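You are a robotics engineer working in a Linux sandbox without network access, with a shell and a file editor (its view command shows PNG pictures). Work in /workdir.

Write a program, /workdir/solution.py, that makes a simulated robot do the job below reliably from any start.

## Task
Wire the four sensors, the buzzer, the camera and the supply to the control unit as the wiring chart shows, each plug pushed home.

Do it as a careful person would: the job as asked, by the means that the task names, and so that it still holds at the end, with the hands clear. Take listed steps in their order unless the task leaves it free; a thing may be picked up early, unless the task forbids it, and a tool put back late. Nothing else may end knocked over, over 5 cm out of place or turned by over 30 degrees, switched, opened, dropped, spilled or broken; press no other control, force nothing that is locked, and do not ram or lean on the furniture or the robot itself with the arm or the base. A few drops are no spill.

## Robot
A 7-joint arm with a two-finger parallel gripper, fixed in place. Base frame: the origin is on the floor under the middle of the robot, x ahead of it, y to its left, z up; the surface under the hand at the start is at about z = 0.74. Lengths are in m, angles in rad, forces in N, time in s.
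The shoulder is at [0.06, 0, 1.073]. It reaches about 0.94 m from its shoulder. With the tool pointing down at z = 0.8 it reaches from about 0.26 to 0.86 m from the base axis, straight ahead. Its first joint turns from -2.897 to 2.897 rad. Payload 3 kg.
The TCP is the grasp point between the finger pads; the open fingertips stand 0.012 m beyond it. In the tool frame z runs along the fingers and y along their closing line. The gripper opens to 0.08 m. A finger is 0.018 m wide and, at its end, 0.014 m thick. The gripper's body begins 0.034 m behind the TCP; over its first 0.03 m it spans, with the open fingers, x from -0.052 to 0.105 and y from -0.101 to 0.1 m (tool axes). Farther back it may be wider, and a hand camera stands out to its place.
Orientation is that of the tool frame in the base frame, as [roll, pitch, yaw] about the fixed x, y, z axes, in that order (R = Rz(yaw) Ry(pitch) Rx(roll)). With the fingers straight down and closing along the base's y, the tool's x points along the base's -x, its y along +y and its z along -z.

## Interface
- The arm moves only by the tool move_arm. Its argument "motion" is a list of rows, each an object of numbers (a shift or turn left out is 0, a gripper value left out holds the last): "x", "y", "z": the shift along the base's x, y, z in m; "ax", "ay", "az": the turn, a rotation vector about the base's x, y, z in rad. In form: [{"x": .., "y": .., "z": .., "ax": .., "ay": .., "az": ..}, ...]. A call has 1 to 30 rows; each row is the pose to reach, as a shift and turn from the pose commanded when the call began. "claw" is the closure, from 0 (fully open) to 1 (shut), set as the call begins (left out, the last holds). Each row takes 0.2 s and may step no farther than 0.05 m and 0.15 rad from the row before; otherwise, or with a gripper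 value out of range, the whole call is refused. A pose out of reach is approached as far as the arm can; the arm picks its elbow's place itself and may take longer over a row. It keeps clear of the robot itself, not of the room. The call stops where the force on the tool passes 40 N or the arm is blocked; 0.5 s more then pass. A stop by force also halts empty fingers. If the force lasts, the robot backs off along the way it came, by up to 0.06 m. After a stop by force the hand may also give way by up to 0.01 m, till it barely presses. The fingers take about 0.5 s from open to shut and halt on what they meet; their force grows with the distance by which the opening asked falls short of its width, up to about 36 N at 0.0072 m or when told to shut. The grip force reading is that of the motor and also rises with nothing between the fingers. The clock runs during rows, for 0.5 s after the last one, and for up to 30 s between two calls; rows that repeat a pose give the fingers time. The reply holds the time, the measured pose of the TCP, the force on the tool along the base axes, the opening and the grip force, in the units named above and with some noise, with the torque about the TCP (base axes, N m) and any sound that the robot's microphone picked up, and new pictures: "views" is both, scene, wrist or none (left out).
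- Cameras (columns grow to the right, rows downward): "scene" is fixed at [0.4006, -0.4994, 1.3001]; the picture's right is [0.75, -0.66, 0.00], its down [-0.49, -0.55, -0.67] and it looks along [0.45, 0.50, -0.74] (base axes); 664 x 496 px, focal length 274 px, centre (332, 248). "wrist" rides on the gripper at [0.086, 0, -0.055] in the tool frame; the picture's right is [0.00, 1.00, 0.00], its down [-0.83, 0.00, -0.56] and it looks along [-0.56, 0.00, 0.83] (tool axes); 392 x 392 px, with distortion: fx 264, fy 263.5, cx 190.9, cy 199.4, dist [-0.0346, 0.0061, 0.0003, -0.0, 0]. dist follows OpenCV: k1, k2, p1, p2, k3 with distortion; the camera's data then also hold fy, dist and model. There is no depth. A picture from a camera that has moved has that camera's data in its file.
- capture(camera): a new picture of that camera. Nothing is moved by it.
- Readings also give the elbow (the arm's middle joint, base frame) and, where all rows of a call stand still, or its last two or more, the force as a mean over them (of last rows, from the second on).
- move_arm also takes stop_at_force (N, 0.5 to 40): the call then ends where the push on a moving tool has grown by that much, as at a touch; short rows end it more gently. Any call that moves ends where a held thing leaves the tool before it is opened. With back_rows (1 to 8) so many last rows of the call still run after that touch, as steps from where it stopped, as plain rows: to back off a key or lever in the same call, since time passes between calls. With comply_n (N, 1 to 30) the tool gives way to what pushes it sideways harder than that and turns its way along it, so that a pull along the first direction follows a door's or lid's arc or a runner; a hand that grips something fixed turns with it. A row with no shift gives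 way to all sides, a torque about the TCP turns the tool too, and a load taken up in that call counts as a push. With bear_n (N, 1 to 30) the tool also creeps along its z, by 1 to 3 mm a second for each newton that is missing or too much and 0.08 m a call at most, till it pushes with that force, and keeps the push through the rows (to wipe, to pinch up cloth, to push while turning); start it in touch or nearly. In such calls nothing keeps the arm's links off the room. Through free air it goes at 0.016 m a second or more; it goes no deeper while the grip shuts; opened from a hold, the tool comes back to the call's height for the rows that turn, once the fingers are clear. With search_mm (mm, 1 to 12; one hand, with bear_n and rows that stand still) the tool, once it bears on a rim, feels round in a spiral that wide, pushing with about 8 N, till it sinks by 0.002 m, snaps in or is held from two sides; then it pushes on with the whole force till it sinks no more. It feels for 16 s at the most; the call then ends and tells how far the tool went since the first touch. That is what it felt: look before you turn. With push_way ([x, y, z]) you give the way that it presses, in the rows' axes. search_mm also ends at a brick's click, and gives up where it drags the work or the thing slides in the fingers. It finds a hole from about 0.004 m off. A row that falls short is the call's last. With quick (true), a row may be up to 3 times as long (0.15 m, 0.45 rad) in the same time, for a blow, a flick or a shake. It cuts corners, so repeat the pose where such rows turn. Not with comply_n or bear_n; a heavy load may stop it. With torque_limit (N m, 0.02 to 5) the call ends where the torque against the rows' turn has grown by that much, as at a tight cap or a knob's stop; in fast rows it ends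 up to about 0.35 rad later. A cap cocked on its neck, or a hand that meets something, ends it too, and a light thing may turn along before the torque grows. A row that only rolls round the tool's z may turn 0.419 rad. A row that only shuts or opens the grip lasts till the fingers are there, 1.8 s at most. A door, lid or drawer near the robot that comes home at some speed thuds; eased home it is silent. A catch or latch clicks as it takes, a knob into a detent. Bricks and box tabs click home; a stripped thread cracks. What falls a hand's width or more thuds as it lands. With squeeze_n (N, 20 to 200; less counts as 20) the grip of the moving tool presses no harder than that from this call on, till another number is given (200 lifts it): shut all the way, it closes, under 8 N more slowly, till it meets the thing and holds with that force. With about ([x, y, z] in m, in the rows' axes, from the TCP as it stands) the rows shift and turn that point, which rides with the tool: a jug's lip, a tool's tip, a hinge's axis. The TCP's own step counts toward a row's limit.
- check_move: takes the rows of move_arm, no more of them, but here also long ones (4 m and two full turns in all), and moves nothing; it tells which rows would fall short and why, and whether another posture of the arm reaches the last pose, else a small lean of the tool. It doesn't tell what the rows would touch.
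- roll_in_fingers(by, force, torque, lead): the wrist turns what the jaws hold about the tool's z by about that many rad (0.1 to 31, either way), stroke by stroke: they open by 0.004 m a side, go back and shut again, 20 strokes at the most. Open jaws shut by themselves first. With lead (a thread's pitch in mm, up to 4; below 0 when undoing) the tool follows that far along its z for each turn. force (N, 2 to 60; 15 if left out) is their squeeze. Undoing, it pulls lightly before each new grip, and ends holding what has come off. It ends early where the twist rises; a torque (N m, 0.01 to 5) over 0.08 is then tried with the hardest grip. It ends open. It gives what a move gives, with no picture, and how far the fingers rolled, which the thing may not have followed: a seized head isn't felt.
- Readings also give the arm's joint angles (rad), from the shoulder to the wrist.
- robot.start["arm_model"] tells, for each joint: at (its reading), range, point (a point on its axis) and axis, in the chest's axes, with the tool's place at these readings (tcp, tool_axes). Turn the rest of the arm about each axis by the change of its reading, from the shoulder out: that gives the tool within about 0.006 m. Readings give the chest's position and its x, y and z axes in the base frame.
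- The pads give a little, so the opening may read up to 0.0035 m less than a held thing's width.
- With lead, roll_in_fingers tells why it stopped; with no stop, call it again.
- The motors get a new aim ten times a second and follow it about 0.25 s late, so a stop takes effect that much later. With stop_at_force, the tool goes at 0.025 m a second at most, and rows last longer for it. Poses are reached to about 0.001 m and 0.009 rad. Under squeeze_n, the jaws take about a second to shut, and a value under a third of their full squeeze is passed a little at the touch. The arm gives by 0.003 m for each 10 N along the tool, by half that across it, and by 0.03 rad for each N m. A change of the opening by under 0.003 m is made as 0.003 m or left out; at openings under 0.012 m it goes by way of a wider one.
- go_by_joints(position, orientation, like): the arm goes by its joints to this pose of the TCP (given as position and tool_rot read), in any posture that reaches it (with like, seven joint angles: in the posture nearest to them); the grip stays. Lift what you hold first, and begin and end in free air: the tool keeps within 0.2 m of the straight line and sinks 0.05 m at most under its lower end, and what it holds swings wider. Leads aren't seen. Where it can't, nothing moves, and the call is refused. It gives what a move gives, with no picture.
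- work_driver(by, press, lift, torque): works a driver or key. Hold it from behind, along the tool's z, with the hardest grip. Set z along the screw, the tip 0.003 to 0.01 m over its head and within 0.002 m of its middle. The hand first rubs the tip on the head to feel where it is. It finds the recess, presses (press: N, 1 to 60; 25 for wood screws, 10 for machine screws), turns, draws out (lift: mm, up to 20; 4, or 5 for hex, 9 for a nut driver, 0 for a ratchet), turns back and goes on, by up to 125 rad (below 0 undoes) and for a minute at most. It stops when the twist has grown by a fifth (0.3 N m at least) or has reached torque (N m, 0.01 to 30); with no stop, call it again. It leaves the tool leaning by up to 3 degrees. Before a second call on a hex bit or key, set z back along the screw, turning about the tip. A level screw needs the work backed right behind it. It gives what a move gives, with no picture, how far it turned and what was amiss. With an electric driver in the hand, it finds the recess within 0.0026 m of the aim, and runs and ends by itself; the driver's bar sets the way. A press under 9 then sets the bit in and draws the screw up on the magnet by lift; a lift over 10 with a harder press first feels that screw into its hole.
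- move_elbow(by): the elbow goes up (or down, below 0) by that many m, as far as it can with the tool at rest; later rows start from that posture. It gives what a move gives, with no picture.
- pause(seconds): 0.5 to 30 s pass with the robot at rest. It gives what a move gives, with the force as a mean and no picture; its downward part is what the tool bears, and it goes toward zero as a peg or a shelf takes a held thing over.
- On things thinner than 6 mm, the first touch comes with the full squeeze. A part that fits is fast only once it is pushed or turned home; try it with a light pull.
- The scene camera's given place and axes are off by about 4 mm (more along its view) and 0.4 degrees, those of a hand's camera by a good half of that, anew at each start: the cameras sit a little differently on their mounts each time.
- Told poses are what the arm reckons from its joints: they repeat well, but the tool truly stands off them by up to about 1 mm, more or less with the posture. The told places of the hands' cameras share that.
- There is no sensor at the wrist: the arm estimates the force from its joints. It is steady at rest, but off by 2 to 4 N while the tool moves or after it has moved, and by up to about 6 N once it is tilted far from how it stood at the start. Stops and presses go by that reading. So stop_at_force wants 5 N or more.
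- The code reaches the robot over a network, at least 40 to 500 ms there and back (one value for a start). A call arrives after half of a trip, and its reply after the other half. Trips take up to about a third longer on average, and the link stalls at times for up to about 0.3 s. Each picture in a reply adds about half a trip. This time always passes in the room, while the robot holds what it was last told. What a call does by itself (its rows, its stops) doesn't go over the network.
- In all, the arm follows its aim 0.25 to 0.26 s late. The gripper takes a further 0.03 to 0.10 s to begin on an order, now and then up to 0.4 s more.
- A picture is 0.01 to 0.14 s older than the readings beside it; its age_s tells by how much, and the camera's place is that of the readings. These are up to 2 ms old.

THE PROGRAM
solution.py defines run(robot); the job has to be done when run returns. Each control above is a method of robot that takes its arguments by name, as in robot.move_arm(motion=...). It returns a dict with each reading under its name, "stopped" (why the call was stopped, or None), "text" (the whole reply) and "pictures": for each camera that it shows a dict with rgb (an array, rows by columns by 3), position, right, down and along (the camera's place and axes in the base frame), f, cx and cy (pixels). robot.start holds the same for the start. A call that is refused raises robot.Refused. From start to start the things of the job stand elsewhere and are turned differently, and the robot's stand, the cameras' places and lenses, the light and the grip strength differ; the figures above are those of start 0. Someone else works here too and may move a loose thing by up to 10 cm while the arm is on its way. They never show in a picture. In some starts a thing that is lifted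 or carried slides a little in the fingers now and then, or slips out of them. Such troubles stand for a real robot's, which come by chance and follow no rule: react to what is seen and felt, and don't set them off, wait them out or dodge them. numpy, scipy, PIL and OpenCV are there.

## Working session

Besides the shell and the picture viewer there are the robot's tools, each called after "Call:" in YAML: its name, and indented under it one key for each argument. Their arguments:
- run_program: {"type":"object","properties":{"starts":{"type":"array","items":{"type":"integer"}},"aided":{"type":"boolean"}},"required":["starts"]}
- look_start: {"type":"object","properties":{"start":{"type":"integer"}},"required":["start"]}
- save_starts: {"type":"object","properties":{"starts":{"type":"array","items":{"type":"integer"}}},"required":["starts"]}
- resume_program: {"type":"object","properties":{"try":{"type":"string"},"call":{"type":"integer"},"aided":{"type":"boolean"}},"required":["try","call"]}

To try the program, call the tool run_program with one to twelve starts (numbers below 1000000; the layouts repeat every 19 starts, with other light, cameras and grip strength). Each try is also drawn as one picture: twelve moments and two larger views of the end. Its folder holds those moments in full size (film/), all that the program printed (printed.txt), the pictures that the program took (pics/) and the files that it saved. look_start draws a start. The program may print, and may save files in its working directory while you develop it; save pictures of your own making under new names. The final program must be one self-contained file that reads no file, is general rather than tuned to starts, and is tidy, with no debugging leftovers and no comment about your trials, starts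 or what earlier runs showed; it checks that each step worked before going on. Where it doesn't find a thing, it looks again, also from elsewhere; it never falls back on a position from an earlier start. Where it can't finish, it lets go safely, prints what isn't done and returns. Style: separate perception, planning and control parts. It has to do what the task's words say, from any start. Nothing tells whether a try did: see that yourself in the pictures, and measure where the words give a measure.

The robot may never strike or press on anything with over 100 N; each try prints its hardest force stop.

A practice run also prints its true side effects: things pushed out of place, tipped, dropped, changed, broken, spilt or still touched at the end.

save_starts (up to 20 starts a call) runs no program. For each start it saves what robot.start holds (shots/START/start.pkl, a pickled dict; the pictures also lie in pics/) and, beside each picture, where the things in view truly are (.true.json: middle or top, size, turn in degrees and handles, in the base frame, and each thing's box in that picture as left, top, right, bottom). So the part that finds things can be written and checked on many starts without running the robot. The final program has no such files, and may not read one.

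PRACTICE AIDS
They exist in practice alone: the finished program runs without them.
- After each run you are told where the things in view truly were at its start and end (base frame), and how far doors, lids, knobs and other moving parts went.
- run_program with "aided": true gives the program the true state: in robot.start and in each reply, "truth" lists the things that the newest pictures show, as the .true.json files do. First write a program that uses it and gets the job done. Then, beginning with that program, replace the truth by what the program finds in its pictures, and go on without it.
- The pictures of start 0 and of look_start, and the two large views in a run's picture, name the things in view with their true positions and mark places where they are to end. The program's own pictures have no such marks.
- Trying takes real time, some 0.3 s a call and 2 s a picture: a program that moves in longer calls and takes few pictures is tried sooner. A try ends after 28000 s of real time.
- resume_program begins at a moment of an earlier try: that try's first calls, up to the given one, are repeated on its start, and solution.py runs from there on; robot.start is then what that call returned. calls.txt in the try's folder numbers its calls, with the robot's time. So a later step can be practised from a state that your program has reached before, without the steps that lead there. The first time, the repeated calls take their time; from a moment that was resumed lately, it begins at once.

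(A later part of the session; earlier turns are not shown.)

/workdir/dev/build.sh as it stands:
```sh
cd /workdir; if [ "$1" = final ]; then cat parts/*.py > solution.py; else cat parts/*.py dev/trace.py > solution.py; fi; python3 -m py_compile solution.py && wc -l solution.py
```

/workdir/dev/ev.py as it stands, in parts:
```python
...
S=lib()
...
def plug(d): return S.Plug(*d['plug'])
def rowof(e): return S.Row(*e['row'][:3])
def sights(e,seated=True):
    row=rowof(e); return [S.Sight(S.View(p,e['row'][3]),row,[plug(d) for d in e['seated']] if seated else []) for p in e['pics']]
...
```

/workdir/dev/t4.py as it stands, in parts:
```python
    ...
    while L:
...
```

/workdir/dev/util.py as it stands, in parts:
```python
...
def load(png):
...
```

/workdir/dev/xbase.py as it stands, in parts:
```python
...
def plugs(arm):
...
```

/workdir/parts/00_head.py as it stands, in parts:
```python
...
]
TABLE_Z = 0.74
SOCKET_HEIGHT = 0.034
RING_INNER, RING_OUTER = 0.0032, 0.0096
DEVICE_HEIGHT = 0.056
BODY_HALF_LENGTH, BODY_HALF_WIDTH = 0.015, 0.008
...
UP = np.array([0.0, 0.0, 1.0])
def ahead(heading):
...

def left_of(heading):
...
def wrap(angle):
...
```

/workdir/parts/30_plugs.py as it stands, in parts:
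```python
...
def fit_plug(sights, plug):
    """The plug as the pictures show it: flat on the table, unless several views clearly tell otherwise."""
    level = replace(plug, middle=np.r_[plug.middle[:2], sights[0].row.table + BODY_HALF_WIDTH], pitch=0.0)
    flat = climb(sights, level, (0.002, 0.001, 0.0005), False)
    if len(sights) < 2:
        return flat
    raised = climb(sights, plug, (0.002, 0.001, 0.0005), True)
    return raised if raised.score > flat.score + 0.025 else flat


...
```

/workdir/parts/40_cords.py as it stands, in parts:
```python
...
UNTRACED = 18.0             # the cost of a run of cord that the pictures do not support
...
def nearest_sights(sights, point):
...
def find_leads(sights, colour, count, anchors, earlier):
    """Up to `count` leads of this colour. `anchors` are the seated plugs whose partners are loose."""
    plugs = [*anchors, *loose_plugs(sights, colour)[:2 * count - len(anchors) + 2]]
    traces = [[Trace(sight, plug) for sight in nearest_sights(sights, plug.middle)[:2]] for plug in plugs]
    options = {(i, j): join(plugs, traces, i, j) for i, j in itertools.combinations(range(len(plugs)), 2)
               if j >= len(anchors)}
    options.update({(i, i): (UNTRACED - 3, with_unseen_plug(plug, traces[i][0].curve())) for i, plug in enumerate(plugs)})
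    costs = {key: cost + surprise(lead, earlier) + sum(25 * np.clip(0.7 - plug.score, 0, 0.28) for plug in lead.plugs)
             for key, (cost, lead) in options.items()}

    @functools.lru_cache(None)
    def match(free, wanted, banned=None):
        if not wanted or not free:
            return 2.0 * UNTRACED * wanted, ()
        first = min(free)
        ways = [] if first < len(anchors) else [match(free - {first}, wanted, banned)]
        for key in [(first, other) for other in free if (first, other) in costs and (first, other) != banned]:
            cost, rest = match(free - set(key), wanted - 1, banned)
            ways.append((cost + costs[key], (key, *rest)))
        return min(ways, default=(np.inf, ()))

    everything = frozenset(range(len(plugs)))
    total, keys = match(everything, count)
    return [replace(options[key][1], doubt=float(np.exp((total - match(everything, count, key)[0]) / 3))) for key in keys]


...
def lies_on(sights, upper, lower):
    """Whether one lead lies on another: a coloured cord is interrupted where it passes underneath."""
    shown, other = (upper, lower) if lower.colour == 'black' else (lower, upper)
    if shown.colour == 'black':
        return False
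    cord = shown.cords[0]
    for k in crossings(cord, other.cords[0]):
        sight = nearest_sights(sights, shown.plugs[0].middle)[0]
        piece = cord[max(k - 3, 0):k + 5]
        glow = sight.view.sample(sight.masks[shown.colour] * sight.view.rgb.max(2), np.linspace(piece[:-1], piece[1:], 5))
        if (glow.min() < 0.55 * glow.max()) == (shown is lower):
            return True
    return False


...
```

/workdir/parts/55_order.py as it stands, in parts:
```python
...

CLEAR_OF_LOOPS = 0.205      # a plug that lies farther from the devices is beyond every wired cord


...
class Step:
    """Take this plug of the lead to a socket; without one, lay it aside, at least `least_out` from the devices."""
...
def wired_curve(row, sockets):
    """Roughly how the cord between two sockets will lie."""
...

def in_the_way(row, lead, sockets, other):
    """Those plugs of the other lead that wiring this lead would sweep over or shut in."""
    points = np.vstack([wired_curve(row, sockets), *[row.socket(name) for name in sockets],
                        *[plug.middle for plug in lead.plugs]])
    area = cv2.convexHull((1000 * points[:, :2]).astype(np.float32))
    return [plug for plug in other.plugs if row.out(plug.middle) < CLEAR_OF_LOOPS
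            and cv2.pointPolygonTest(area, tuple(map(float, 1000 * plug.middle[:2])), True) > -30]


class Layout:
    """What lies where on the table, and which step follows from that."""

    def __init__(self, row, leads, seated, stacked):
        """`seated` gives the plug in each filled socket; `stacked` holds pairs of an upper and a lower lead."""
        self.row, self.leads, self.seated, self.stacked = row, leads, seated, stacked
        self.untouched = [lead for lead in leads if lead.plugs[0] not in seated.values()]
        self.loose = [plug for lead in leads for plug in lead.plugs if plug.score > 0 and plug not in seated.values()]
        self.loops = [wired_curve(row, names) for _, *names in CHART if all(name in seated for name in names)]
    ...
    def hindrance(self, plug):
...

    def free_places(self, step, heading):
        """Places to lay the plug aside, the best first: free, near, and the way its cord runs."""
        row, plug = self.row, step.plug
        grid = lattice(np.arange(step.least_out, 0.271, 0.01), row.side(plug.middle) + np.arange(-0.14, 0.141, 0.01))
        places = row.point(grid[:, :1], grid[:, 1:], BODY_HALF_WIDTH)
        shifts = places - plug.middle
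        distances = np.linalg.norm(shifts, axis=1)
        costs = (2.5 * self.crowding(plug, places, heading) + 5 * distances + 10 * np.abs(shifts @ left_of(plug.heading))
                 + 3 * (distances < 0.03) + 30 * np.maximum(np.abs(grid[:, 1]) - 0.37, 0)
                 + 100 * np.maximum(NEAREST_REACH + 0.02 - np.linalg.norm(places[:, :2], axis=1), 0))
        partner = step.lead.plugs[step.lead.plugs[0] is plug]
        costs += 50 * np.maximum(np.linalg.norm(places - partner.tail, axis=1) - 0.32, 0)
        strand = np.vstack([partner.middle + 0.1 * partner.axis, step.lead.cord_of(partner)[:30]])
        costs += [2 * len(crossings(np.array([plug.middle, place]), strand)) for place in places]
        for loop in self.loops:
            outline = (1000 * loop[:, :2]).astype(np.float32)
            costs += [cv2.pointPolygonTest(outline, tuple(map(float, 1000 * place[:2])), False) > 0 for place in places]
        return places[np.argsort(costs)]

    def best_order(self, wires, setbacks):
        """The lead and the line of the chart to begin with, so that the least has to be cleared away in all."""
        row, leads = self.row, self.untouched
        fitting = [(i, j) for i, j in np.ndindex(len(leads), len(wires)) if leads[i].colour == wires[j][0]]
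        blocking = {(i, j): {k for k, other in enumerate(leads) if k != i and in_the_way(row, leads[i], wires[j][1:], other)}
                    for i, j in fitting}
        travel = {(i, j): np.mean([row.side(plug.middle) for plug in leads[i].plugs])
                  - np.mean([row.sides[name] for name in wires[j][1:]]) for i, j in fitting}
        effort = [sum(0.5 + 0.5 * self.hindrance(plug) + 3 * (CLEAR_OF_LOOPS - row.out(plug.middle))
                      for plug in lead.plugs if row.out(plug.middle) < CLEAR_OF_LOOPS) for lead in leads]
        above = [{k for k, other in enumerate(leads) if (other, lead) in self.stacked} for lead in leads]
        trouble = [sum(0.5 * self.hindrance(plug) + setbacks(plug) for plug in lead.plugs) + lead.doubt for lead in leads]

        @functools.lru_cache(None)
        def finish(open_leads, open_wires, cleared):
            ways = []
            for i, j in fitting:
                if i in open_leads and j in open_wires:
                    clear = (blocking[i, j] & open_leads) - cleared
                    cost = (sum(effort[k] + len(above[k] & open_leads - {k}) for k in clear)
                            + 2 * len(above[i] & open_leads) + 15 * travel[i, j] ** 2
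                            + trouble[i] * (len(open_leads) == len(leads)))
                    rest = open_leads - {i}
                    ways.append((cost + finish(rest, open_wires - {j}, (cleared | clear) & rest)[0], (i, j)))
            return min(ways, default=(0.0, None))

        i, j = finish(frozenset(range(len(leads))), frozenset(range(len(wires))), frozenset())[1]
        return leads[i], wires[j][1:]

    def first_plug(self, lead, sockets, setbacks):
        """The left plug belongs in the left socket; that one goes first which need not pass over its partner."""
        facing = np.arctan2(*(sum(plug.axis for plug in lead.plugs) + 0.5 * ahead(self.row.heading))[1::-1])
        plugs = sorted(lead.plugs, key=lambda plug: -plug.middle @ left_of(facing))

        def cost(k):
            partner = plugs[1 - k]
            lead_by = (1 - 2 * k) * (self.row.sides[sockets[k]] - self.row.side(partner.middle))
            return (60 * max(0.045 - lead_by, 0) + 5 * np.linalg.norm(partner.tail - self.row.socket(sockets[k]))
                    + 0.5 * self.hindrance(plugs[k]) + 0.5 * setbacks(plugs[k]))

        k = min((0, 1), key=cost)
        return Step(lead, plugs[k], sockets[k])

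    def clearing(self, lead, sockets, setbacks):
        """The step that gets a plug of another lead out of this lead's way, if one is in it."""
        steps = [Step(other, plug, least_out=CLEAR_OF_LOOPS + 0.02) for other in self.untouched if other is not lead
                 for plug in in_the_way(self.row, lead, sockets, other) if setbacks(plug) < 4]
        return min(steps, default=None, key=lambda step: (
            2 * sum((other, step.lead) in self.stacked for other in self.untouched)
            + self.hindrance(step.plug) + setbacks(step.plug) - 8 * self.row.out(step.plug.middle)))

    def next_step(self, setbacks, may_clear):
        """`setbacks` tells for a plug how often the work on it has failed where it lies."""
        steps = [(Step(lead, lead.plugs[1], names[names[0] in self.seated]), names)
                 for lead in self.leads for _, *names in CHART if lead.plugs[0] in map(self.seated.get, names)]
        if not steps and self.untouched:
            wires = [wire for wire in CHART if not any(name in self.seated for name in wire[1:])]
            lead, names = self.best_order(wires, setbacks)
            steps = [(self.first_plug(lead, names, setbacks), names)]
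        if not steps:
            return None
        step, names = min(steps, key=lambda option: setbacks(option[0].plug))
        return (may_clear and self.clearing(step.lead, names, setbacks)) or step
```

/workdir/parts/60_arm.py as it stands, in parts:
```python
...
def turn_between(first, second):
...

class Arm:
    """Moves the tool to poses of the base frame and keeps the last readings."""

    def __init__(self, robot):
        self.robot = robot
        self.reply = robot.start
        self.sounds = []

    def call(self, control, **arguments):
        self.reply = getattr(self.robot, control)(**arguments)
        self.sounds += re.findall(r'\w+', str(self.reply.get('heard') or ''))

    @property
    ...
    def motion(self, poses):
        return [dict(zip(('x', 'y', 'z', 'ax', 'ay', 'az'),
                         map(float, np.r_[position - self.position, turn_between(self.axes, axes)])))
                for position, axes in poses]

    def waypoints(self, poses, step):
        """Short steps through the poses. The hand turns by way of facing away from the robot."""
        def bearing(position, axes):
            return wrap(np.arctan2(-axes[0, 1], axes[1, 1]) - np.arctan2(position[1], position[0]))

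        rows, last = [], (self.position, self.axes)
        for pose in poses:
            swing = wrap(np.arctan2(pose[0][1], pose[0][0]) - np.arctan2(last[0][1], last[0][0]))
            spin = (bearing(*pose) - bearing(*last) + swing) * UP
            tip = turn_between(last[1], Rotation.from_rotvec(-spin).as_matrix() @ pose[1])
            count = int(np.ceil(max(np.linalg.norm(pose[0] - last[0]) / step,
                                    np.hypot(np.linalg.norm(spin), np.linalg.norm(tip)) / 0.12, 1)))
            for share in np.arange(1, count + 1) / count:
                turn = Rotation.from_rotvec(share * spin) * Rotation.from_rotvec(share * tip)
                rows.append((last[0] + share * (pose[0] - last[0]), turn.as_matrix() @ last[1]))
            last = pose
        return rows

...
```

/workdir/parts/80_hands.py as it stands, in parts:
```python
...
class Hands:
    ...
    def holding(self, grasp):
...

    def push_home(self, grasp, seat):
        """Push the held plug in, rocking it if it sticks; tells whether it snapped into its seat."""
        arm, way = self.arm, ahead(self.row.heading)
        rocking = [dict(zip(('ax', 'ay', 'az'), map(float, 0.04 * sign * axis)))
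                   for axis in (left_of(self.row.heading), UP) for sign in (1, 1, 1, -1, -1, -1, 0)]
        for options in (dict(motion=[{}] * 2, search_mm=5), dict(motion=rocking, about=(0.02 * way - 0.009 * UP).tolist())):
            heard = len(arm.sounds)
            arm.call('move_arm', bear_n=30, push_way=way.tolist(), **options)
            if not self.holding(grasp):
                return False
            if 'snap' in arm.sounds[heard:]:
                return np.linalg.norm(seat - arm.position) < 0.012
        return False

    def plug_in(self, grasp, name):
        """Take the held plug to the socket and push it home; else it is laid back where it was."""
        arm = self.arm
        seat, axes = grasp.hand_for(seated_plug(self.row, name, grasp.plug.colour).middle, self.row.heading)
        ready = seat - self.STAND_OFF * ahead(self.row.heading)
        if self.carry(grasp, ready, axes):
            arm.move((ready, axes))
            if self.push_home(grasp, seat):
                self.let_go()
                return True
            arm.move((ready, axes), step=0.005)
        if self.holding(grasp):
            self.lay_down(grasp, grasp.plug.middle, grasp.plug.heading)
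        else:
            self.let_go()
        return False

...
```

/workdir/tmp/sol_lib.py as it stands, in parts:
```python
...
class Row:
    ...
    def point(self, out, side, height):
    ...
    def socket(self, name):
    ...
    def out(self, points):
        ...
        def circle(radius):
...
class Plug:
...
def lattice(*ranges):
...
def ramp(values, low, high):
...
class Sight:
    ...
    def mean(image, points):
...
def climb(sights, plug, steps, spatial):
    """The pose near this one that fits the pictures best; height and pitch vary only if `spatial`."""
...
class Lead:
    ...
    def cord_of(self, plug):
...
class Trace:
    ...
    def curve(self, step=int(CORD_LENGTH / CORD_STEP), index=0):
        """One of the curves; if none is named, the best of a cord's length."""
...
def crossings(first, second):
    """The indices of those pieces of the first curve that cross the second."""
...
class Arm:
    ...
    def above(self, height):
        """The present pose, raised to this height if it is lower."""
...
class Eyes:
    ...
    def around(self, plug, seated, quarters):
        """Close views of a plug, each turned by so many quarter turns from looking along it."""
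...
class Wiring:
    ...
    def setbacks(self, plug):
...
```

View /workdir/tmp/b.png

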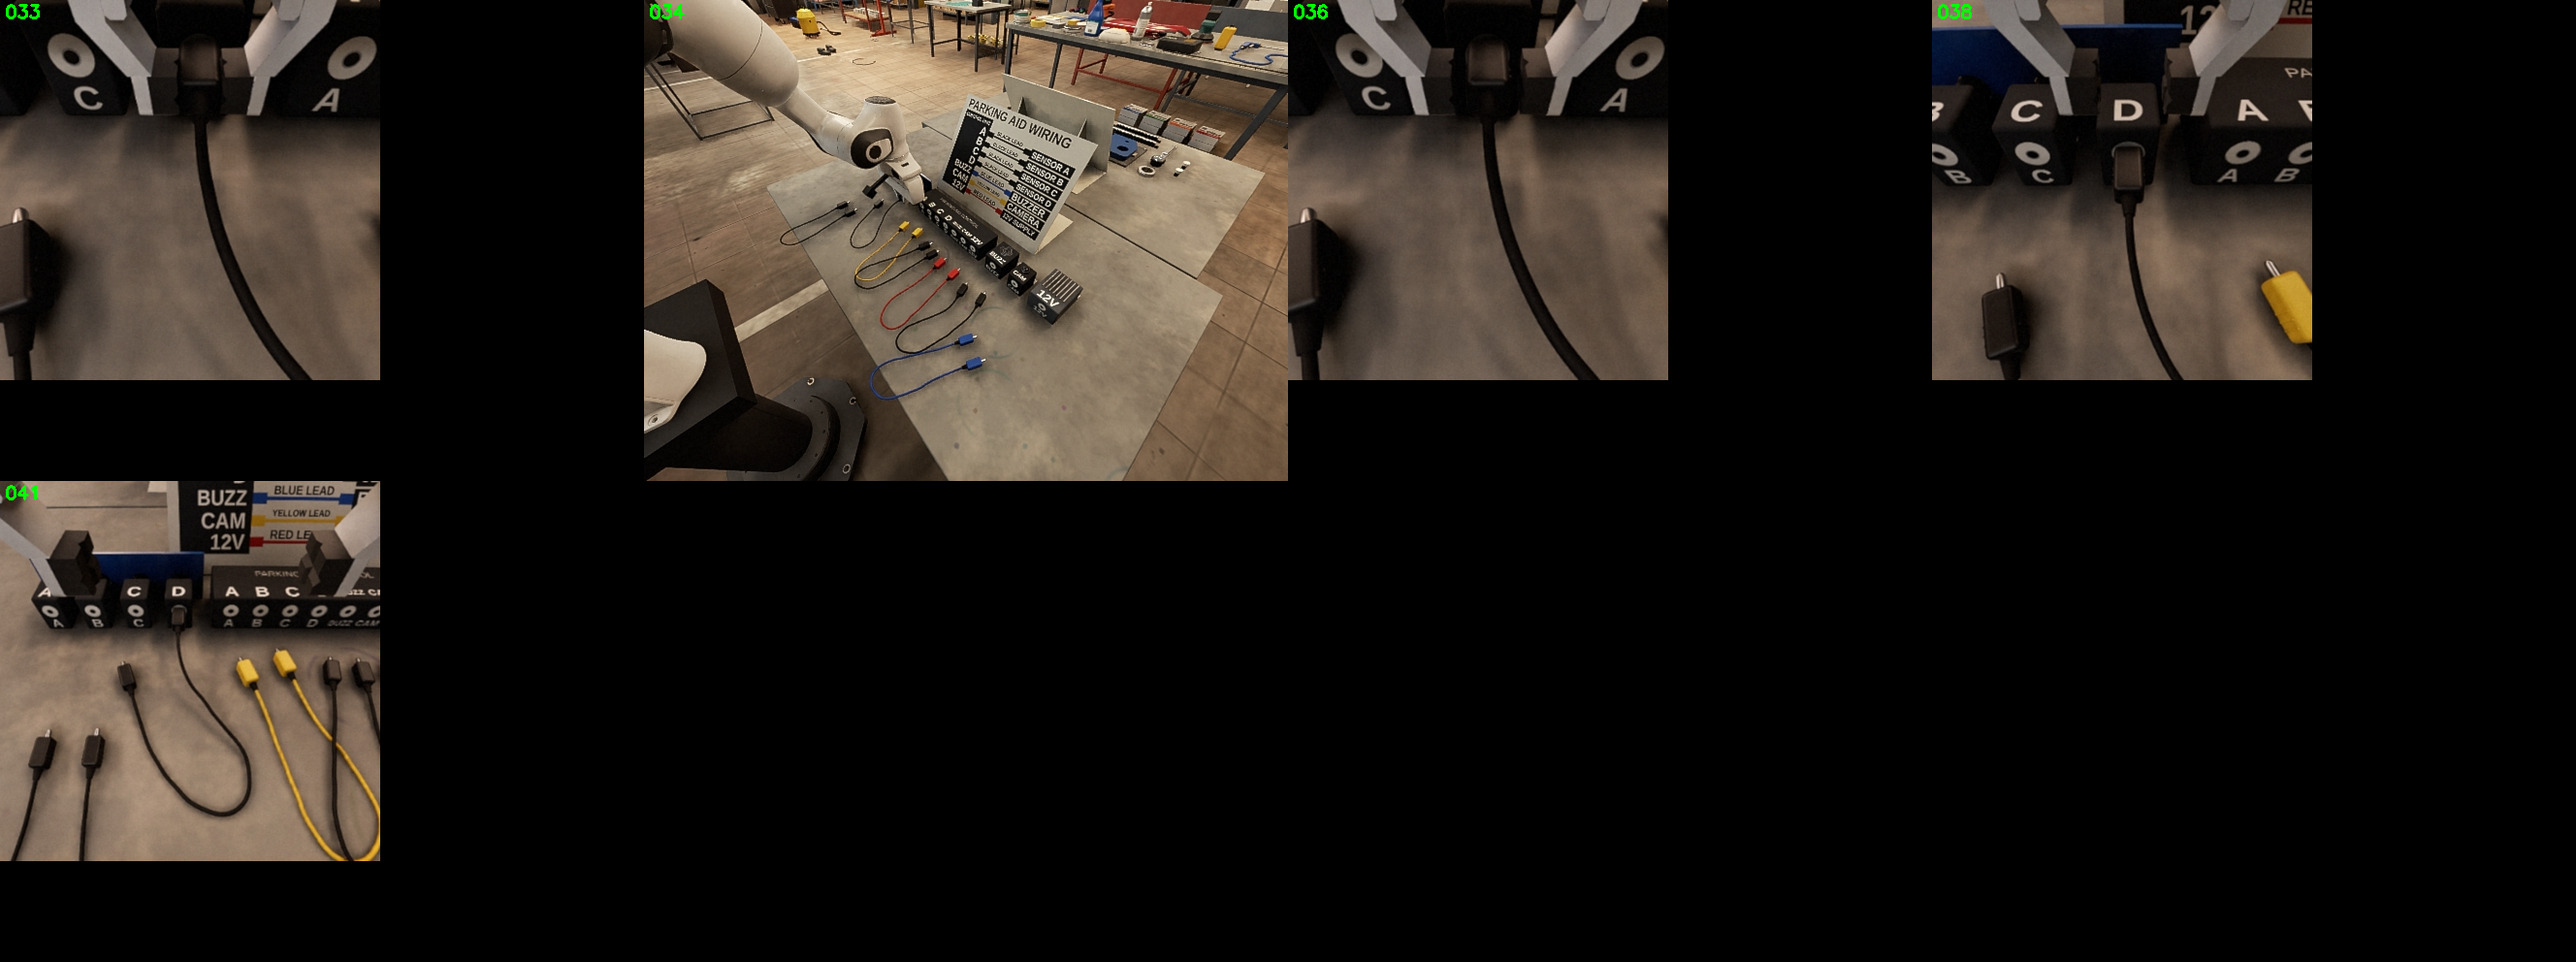

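```bash
cd /workdir && cat > dev/t9.py <<'E'
import sys; sys.path.insert(0,'/workdir/dev')
from ev import *
D=pickle.load(open('/workdir/tmp/close.pkl','rb'))
for e in D:
    ss=sights(e); row=rowof(e); t=S.Plug(*e['t']); p=S.Plug(e['p'][0],np.r_[e['p'][1][:2],row.table+0.008],e['p'][2])
    flat=S.climb(ss,p,(0.002,0.001,0.0005),False); r=S.climb(ss,p,(0.002,0.001,0.0005),True)
    if abs(t.pitch)>0.05 or r.score-flat.score>0.03: print(e['name'],t.colour,len(ss),'true p %.0f z %.1f | est p %.0f z %.1f gain %.3f'%(-np.degrees(t.pitch),1000*(t.middle[2]-0.74),np.degrees(r.pitch),1000*(r.middle[2]-row.table),r.score-flat.score))
print(len(D))
E
python3 dev/t9.py; for r in 0 2 5 6; do grep -h "search_mm" runs/011_start$r/log.txt | sed 's/.*search_mm.: 5} //' | awk '{print $1}' | tr '\n' ' '; echo; done
```

```text
009_start2:17 black 3 true p -7 z 10.0 | est p -5 z 10.0 gain 0.076
009_start2:45 black 3 true p -14 z 11.0 | est p -9 z 11.0 gain 0.156
009_start6:14 black 3 true p -10 z 10.0 | est p -6 z 11.0 gain 0.115
009_start6:34 blue 3 true p -2 z 9.0 | est p -4 z 9.0 gain 0.044
011_start0:37 blue 2 true p -0 z 8.0 | est p -4 z 9.0 gain 0.030
011_start2:13 black 2 true p -0 z 8.0 | est p -5 z 9.5 gain 0.042
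011_start2:31 black 2 true p -0 z 8.0 | est p -4 z 9.0 gain 0.031
011_start5:25 blue 3 true p -12 z 12.0 | est p -6 z 12.0 gain 0.163
011_start5:28 blue 3 true p -11 z 11.0 | est p -4 z 10.0 gain 0.094
011_start5:31 blue 3 true p -11 z 11.0 | est p -3 z 10.5 gain 0.087
011_start5:34 blue 3 true p -11 z 11.0 | est p -1 z 10.0 gain 0.091
011_start6:3 black 2 true p -0 z 8.0 | est p -6 z 9.5 gain 0.051
011_start6:7 black 2 true p -0 z 8.0 | est p -5 z 9.5 gain 0.045
011_start6:13 black 2 true p -0 z 8.0 | est p 5 z 8.5 gain 0.038
011_start6:18 black 2 true p -0 z 8.0 | est p -5 z 10.0 gain 0.064
011_start6:24 black 2 true p -0 z 10.0 | est p 4 z 7.5 gain 0.037
011_start6:30 black 2 true p -0 z 8.0 | est p -4 z 9.0 gain 0.049
82
(21,234,43.9) (21,37,43.9) (20,344,44.0) (16,113,45.0) (21,289,47.0) (22,76,45.0) (20,179,43.8) (21,-0,45.7) (23,-38,44.0) (21,-187,44.3) (20,-337,44.4) (19,-115,47.1) (19,-258,44.5) (20,-77,47.3) 
(21,39,44.5) (21,236,45.1) (20,346,44.5) (20,115,45.3) (21,291,44.5) (21,77,44.2) (21,181,44.6) (20,1,43.9) (21,-37,45.5) (20,-186,44.9) (20,-256,44.4) (23,-75,44.4) (21,-335,44.6) (23,-114,43.7) 
(20,-335,43.4) (21,-113,42.8) (20,-37,43.4) (18,-186,47.1) (17,-186,46.0) (18,-186,49.1) (21,-186,44.3) (20,-256,44.8) (21,-76,44.3) (20,346,44.3) (21,115,43.2) (21,77,43.8) (21,290,44.4) (20,236,43.1) (20,39,44.6) (20,181,43.9) (24,1,44.2) 
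(21,343,44.2) (22,113,44.7) (21,289,44.5) (24,76,47.2) (20,234,45.9) (21,37,47.2) (22,179,43.7) (22,-1,44.6) (21,-39,43.9) (22,-188,43.4) (21,-337,45.2) (23,-115,44.6) 
```

```bash
cd /workdir && rm -rf old/parts_v2 && cp -r parts old/parts_v2 && python3 - <<'E'
import re
def sub(path, old, new):
    s=open(path).read(); assert s.count(old)==1,(path,old,s.count(old)); open(path,'w').write(s.replace(old,new))

# 1. continuous rotation vectors
sub('parts/60_arm.py','''        return [dict(zip(('x', 'y', 'z', 'ax', 'ay', 'az'),
                         map(float, np.r_[position - self.position, turn_between(self.axes, axes)])))
                for position, axes in poses]
''','''        """The rows for these poses; the turn runs on smoothly past half a circle."""
        rows, last = [], np.zeros(3)
        for position, axes in poses:
            turn = turn_between(self.axes, axes)
            other_way = turn * (1 - 2 * np.pi / max(np.linalg.norm(turn), 1e-9))
            last = min(turn, other_way, key=lambda option: np.linalg.norm(option - last))
            rows.append(motion_row(position - self.position, last))
        return rows
''')
sub('parts/60_arm.py','''class Arm:''','''def motion_row(shift, turn):
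    return dict(zip(('x', 'y', 'z', 'ax', 'ay', 'az'), map(float, np.r_[shift, turn])))


class Arm:''')
sub('parts/60_arm.py','''            return wrap(np.arctan2(-axes[0, 1], axes[1, 1]) - np.arctan2(position[1], position[0]))
''','''            return wrap(np.arctan2(-axes[0, 1], axes[1, 1]) - np.arctan2(position[1], position[0]) - self.MID_TURN)
''')
sub('parts/60_arm.py','''keeps the last readings."""

''','''keeps the last readings."""
    MID_TURN = 0.4              # the middle of the wrist's range, as a heading against the way the arm points

''')
sub('parts/60_arm.py','The hand turns by way of facing away from the robot.',"The hand turns by way of the middle of the wrist's range.")

# 6. pitch
sub('parts/30_plugs.py','''    return raised if raised.score > flat.score + 0.025 else flat
''','''    if raised.score < flat.score + 0.07:
        return flat
    if raised.pitch < 0:        # its cord lifts its tail, so it stands on its front edge
        raised.pitch = min(raised.pitch, -min((raised.middle[2] - flat.middle[2]) / BODY_HALF_LENGTH, 0.21))
    return raised
''')
sub('parts/80_hands.py','''        arm, way = self.arm, ahead(self.row.heading)
        rocking = [dict(zip(('ax', 'ay', 'az'), map(float, 0.04 * sign * axis)))
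                   for axis in (left_of(self.row.heading), UP) for sign in (1, 1, 1, -1, -1, -1, 0)]
        for options in (dict(motion=[{}] * 2, search_mm=5), dict(motion=rocking, about=(0.02 * way - 0.009 * UP).tolist())):
            heard = len(arm.sounds)
            arm.call('move_arm', bear_n=30, push_way=way.tolist(), **options)
            if not self.holding(grasp):
                return False
            if 'snap' in arm.sounds[heard:]:
                return np.linalg.norm(seat - arm.position) < 0.012
        return False
''','''        arm, heard = self.arm, len(self.arm.sounds)
        push = dict(bear_n=30, push_way=ahead(self.row.heading).tolist())
        arm.call('move_arm', motion=[{}] * 2, search_mm=5, **push)
        # A pin that hangs low makes the hand ride up at the hole, and has to be raised.
        tilt = left_of(self.row.heading) * (-1 if arm.position[2] > seat[2] + 0.0005 else 1)
        for turn in (0.12 * tilt, -0.22 * tilt, 0.1 * tilt + 0.05 * UP, -0.1 * UP):
            if 'snap' in arm.sounds[heard:] or not self.holding(grasp):
                break
            rows = [motion_row(np.zeros(3), min(share, 1) * turn) for share in np.arange(1, 11) / 8]
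            arm.call('move_arm', motion=rows, about=(socket - arm.position).tolist(), **push)
        return 'snap' in arm.sounds[heard:] and self.holding(grasp) and np.linalg.norm(seat - arm.position) < 0.012
''')
sub('parts/80_hands.py','def push_home(self, grasp, seat):','def push_home(self, grasp, socket, seat):')
sub('parts/80_hands.py','if self.push_home(grasp, seat):','if self.push_home(grasp, self.row.socket(name), seat):')

# 5. matching costs
sub('parts/40_cords.py','(UNTRACED - 3, with_unseen_plug','(UNTRACED - 4, with_unseen_plug')
sub('parts/40_cords.py','sum(25 * np.clip(0.7 - plug.score, 0, 0.28) for plug in lead.plugs)','sum(np.clip(40 * (0.62 - plug.score), -6, 8) for plug in lead.plugs)')
# 7
sub('parts/40_cords.py','''        sight = nearest_sights(sights, shown.plugs[0].middle)[0]
        piece = cord[max(k - 3, 0):k + 5]
''','''        sight = nearest_sights(sights, shown.plugs[0].middle)[0]
        piece = cord[max(k - 3, 0):k + 5]
        if sight.row.out(piece).max() > TABLE_EDGE - 0.01:
            continue
''')
sub('parts/00_head.py','''TABLE_Z = 0.74
''','''TABLE_Z = 0.74
TABLE_EDGE = 0.32                   # from the front of the devices
''')
E
grep -n "edge" /dev/null; python3 - <<'E'
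import json,glob
# is the table's edge always the same distance from the row?
print(open('/workdir/dev/t1.py').read())
E
```

```text
import sys,time; sys.path.insert(0,'/workdir/dev')
from ev import *
ims=[]
for a in sys.argv[1:]:
    run,k=a.split(':'); e=events(run)[int(k)]; t0=time.process_time(); ss=sights(e); row=rowof(e)
    ss.sort(key=lambda s:-row.side(s.view.place))
    L=[l for c in S.COLOURS for l in S.find_leads(ss,c,4 if c=='black' else 1,[],[])]
    L.sort(key=lambda l:-row.side(l.plugs[0].middle))
    on=[(i,j) for i,a in enumerate(L) for j,b in enumerate(L) if i!=j and S.lies_on(ss,a,b)]
    print(a,'cpu %.1f'%(time.process_time()-t0),[(l.colour[:3],round(l.doubt,2),[round(p.score,2) for p in l.plugs]) for l in L],'on',on)
    ims+=[draw(S,s.view,[p for l in L for p in l.plugs],1.3,[l.cords[0] for l in L],label=a[-9:]) for s in ss]
sheet(ims,len(ss))
```

```bash
cd /workdir && O=1 python3 dev/sv.py 0.8 2 011_start0:0 011_start2:0 011_start5:0 011_start6:0; ls runs/007_start12
```

```text
calls.txt
film
film.png
hand.pkl
log.txt
over.pkl
pics
printed.txt
row.pkl
solution.py
```

View /workdir/tmp/a.png

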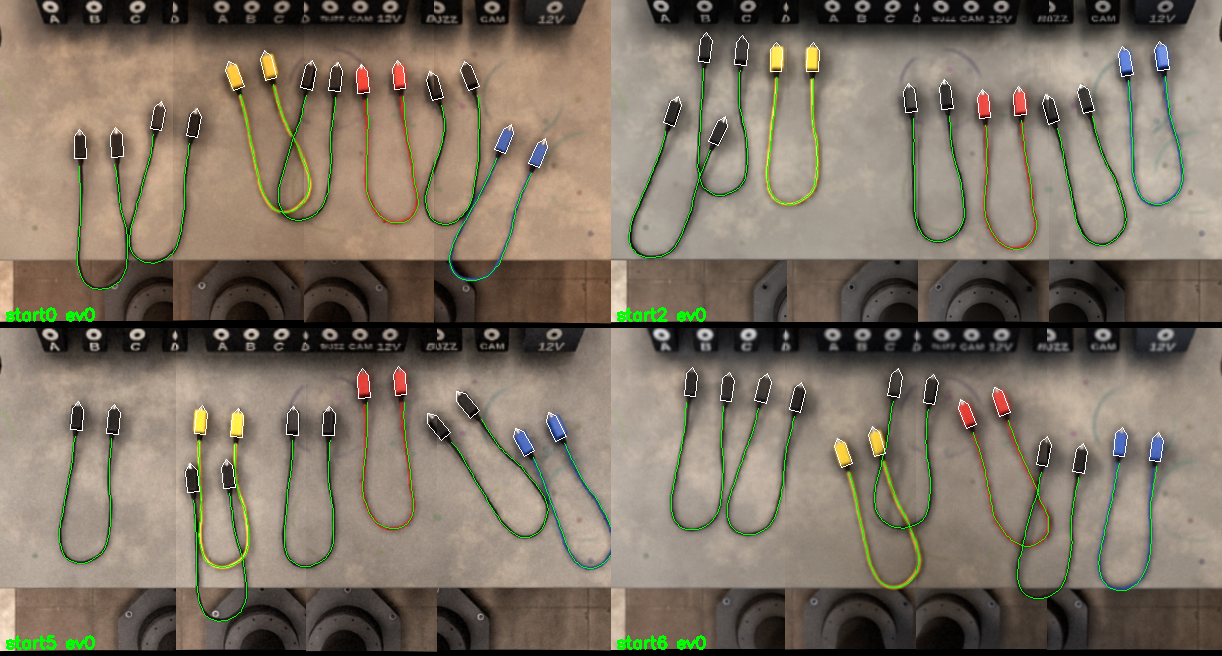

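```bash
cd /workdir && python3 - <<'E'
def sub(path, old, new):
    s=open(path).read(); assert s.count(old)==1,(path,old,s.count(old)); open(path,'w').write(s.replace(old,new))
P='parts/55_order.py'
sub(P,'''CLEAR_OF_LOOPS = 0.205      # a plug that lies farther from the devices is beyond every wired cord
''','''# Distances from the devices: beyond the wired cords, the farthest to lay a plug, and too near the table's edge.
PARKING, FARTHEST, BRINK = 0.215, TABLE_EDGE - 0.08, TABLE_EDGE - 0.055
''')
s=open(P).read()
a=s.index('def in_the_way(row'); b=s.index('class Layout')
s=s[:a]+'''def within(curve, point):
    """How far the point lies inside the area that the curve spans; below 0 outside."""
    area = cv2.convexHull((1000 * curve[:, :2]).astype(np.float32))
    return cv2.pointPolygonTest(area, tuple(map(float, 1000 * point[:2])), True) / 1000


def shut_in(row, sockets, other):
    """Those plugs of the other lead that the cord between these sockets would lie on or around."""
    loop = np.vstack([wired_curve(row, sockets), *map(row.socket, sockets)])
    return [plug for plug in other.plugs if row.out(plug.middle) < PARKING - 0.008 and within(loop, plug.middle) > -0.028]


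def swept(row, lead, sockets, other):
    """Those plugs of the other lead that this lead's cord would be drawn over on its way to these sockets."""
    area = np.vstack([wired_curve(row, sockets), *map(row.socket, sockets), *[plug.middle for plug in lead.plugs]])
    return [plug for plug in other.plugs if row.out(plug.middle) < PARKING - 0.025 and within(area, plug.middle) > -0.03]


def from_left_to_right(row, lead):
    """The lead's plugs in the order in which they can go into their sockets without twisting the cord."""
    def turning(cord):
        run = np.diff(cord, axis=0)
        return wrap(np.diff(np.arctan2(run[:, 1], run[:, 0]))).sum()

    cord = np.vstack([lead.plugs[0].middle, lead.cords[0], lead.plugs[1].middle])
    turn = (turning(lead.cords[0]) - turning(lead.cords[1])) / 2
    if abs(turn) > np.pi / 2 and not len(crossings(cord[:len(cord) // 2 - 1], cord[len(cord) // 2 + 1:])):
        return lead.plugs if turn > 0 else lead.plugs[::-1]
    facing = np.arctan2(*(sum(plug.axis for plug in lead.plugs) + 0.5 * ahead(row.heading))[1::-1])
    return sorted(lead.plugs, key=lambda plug: -plug.middle @ left_of(facing))


'''+s[b:]
open(P,'w').write(s)

sub(P,'''    def free_places(self, step, heading):
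        """Places to lay the plug aside, the best first: free, near, and the way its cord runs."""
        row, plug = self.row, step.plug
        grid = lattice(np.arange(step.least_out, 0.271, 0.01), row''','''    def shoving(self, step, shifts):
        """For each shift of the step's plug, how much its cord would shove leads that lie near the table's edge."""
        cord = step.lead.cord_of(step.plug)[::2, :2]
        follows = np.linspace(1, 0, len(cord))[:, None] * np.array([0.0, 0.5, 1.0])[:, None, None]
        moved = cord + follows * shifts[:, None, None, :2]
        risk = np.zeros(len(shifts))
        for other in self.untouched:
            exposure = ramp(min(self.row.out(plug.middle) for plug in other.plugs), 0.15, PARKING)
            if other is not step.lead and exposure:
                near = np.vstack([other.cords[0][:15:2], other.cords[1][:15:2], *[plug.middle for plug in other.plugs]])
                touch = ramp(np.linalg.norm(moved[..., None, :] - near[:, :2], axis=-1).min((2, 3)), 0.025, 0.008)
                risk += exposure * touch[:, 1:].mean(1)
        return risk

    def free_places(self, step, heading):
        """Places to lay the plug aside, the best first: free, near, and the way its cord runs."""
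        row, plug = self.row, step.plug
        grid = lattice(np.arange(step.least_out, FARTHEST + 0.001, 0.01), row''')
sub(P,'''                 + 3 * (distances < 0.03) + 30''','''                 + 1.5 * self.shoving(step, shifts) + 3 * (distances < 0.03) + 30''')
sub(P,'''        for loop in self.loops:
            outline = (1000 * loop[:, :2]).astype(np.float32)
            costs += [cv2.pointPolygonTest(outline, tuple(map(float, 1000 * place[:2])), False) > 0 for place in places]
''','''        for loop in self.loops:
            costs += [within(loop, place) > 0 for place in places]
''')
sub(P,'''        blocking = {(i, j): {k for k, other in enumerate(leads) if k != i and in_the_way(row, leads[i], wires[j][1:], other)}
                    for i, j in fitting}
''','''        enclosed = {(i, j): {k for k, other in enumerate(leads) if k != i and shut_in(row, wires[j][1:], other)}
                    for i, j in fitting}
        crossed = {(i, j): {k for k, other in enumerate(leads) if k != i and swept(row, leads[i], wires[j][1:], other)}
                   for i, j in fitting}
''')
sub(P,'''        effort = [sum(0.5 + 0.5 * self.hindrance(plug) + 3 * (CLEAR_OF_LOOPS - row.out(plug.middle))
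                      for plug in lead.plugs if row.out(plug.middle) < CLEAR_OF_LOOPS) for lead in leads]
''','''        effort = [sum(0.5 + 0.5 * self.hindrance(plug) + 3 * (PARKING - row.out(plug.middle))
                      for plug in lead.plugs if row.out(plug.middle) < PARKING - 0.008) for lead in leads]
''')
sub(P,'''                    clear = (blocking[i, j] & open_leads) - cleared
                    cost = (sum(effort[k] + len(above[k] & open_leads - {k}) for k in clear)
                            + 2''','''                    covered = {k for k in open_leads if above[k] & open_leads}
                    clear = (enclosed[i, j] | crossed[i, j] - covered) & open_leads - cleared
                    cost = (sum(effort[k] + 2 * (k in covered) for k in clear)
                            + 0.7 * len(crossed[i, j] & covered - clear - cleared)
                            + 2''')
sub(P,'''        facing = np.arctan2(*(sum(plug.axis for plug in lead.plugs) + 0.5 * ahead(self.row.heading))[1::-1])
        plugs = sorted(lead.plugs, key=lambda plug: -plug.middle @ left_of(facing))

        def cost''','''        plugs = from_left_to_right(self.row, lead)

        def cost''')
sub(P,'''        steps = [Step(other, plug, least_out=CLEAR_OF_LOOPS + 0.02) for other in self.untouched if other is not lead
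                 for plug in in_the_way(self.row, lead, sockets, other) if setbacks(plug) < 4]
        return min(steps, default=None, key=lambda step: (
            2 * sum((other, step.lead) in self.stacked for other in self.untouched)
            + self.hindrance(step.plug) + setbacks(step.plug) - 8 * self.row.out(step.plug.middle)))
''','''        options = []
        for other in [other for other in self.untouched if other is not lead]:
            covered = any((upper, other) in self.stacked for upper in self.untouched)
            plugs = shut_in(self.row, sockets, other)
            if lead in self.untouched and not covered:
                plugs += swept(self.row, lead, sockets, other)
            options += [(2 * covered + self.hindrance(plug) + setbacks(plug) - 8 * self.row.out(plug.middle),
                         Step(other, plug, least_out=PARKING + 0.005)) for plug in plugs if setbacks(plug) < 4]
        return min(options, key=lambda option: option[0])[1] if options else None

    def rescue(self, setbacks):
        """The step that draws a lead back from the table's edge, if one might slide off."""
        for lead in self.untouched:
            inner, outer = sorted(lead.plugs, key=lambda plug: self.row.out(plug.middle))
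            if self.row.out(outer.middle) > BRINK and self.row.out(inner.middle) > PARKING - 0.03:
                plug = min(outer, inner, key=lambda plug: setbacks(plug) + 3 * (plug.score == 0))
                if setbacks(plug) < 2 and self.row.out(plug.middle) > FARTHEST:
                    return Step(lead, plug, least_out=PARKING - 0.005)
        return None
''')
sub(P,'''        return (may_clear and self.clearing(step.lead, names, setbacks)) or step
''','''        if not may_clear:
            return step
        rescue = self.rescue(setbacks)
        if rescue and rescue.lead is not step.lead:
            return rescue
        return self.clearing(step.lead, names, setbacks) or step
''')
E
sed -n '/def best_order/,/def first_plug/p' parts/55_order.py; python3 dev/t4.py 011_start0:0 011_start2:0 011_start5:0 011_start6:0
```

```text
    def best_order(self, wires, setbacks):
        """The lead and the line of the chart to begin with, so that the least has to be cleared away in all."""
        row, leads = self.row, self.untouched
        fitting = [(i, j) for i, j in np.ndindex(len(leads), len(wires)) if leads[i].colour == wires[j][0]]
        enclosed = {(i, j): {k for k, other in enumerate(leads) if k != i and shut_in(row, wires[j][1:], other)}
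                    for i, j in fitting}
        crossed = {(i, j): {k for k, other in enumerate(leads) if k != i and swept(row, leads[i], wires[j][1:], other)}
                   for i, j in fitting}
        travel = {(i, j): np.mean([row.side(plug.middle) for plug in leads[i].plugs])
                  - np.mean([row.sides[name] for name in wires[j][1:]]) for i, j in fitting}
        effort = [sum(0.5 + 0.5 * self.hindrance(plug) + 3 * (PARKING - row.out(plug.middle))
                      for plug in lead.plugs if row.out(plug.middle) < PARKING - 0.008) for lead in leads]
        above = [{k for k, other in enumerate(leads) if (other, lead) in self.stacked} for lead in leads]
        trouble = [sum(0.5 * self.hindrance(plug) + setbacks(plug) for plug in lead.plugs) + lead.doubt for lead in leads]

        @functools.lru_cache(None)
        def finish(open_leads, open_wires, cleared):
            ways = []
            for i, j in fitting:
                if i in open_leads and j in open_wires:
                    covered = {k for k in open_leads if above[k] & open_leads}
                    clear = (enclosed[i, j] | crossed[i, j] - covered) & open_leads - cleared
                    cost = (sum(effort[k] + 2 * (k in covered) for k in clear)
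                            + 0.7 * len(crossed[i, j] & covered - clear - cleared)
                            + 2 * len(above[i] & open_leads) + 15 * travel[i, j] ** 2
                            + trouble[i] * (len(open_leads) == len(leads)))
                    rest = open_leads - {i}
                    ways.append((cost + finish(rest, open_wires - {j}, (cleared | clear) & rest)[0], (i, j)))
            return min(ways, default=(0.0, None))

        i, j = finish(frozenset(range(len(leads))), frozenset(range(len(wires))), frozenset())[1]
        return leads[i], wires[j][1:]

    def first_plug(self, lead, sockets, setbacks):
011_start0:0 cpu 0.2 park yel(70,74)(220,-10) | park yel(70,74)(220,-50) | bla(138,179)>sensor C | bla(171,285)>sensor A | bla(78,-23)>sensor B | park red(80,-103)(220,-10) | park red(80,-103)(220,-10) | bla(84,-202)>sensor D | blu(173,-296)>unit BUZZ | yel(70,74)>camera | red(80,-103)>supply
011_start2:0 cpu 0.2 park yel(53,168)(220,+0) | park yel(53,168)(220,+0) | bla(41,266)>unit C | bla(140,305)>sensor A | bla(106,-16)>sensor B | park red(115,-117)(220,-10) | park red(115,-117)(220,-10) | bla(116,-208)>sensor D | blu(54,-312)>unit BUZZ | yel(53,168)>camera | red(115,-117)>supply
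011_start5:0 cpu 0.4 park blu(118,-322)(220,-40) | park bla(92,-203)(220,-90) | park blu(118,-322)(220,+80) | park bla(92,-203)(230,-110) | red(49,-105)>supply | park bla(102,-7)(220,+0) | blu(118,-322)>unit BUZZ | park bla(102,-7)(220,+0) | yel(102,119)>camera | bla(98,290)>sensor A | bla(178,131)>unit B | bla(102,-7)>sensor C | bla(92,-203)>sensor D
011_start6:0 cpu 0.3 park bla(63,188)(220,+30) | park bla(63,188)(220,+30) | bla(52,286)>sensor A | park yel(137,78)(230,-10) | bla(53,6)>sensor B | park yel(137,78)(220,-30) | bla(63,188)>sensor C | bla(148,-200)>sensor D | park blu(134,-305)(220,+10) | park blu(134,-305)(220,+10) | red(82,-93)>supply | blu(134,-305)>unit BUZZ | yel(137,78)>camera
```

```bash
cd /workdir && python3 - <<'E'
def sub(path, old, new):
    s=open(path).read(); assert s.count(old)==1,(path,old,s.count(old)); open(path,'w').write(s.replace(old,new))
P='parts/55_order.py'
sub(P,'clear = (enclosed[i, j] | crossed[i, j] - covered) & open_leads - cleared','clear = ((enclosed[i, j] | (crossed[i, j] - covered)) & open_leads) - cleared')
sub(P,'len(crossed[i, j] & covered - clear - cleared)','len((crossed[i, j] & covered) - clear - cleared)')
E
sh dev/build.sh && python3 dev/t1.py 011_start0:0 011_start6:0
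```

```text
1494 solution.py
011_start0:0 cpu 5.0 [('bla', 0.01, [0.74, 0.71]), ('bla', 0.01, [0.74, 0.72]), ('yel', 0.0, [0.75, 0.74]), ('bla', 0.0, [0.75, 0.72]), ('red', 0.0, [0.78, 0.78]), ('bla', 0.0, [0.76, 0.75]), ('blu', 0.0, [0.86, 0.84])] on [(3, 2)]
011_start6:0 cpu 6.1 [('bla', 0.12, [0.69, 0.57]), ('bla', 0.12, [0.72, 0.62]), ('yel', 0.0, [0.76, 0.7]), ('bla', 0.0, [0.68, 0.65]), ('red', 0.0, [0.78, 0.77]), ('bla', 0.0, [0.71, 0.69]), ('blu', 0.0, [0.8, 0.8])] on [(3, 2), (5, 4)]
```

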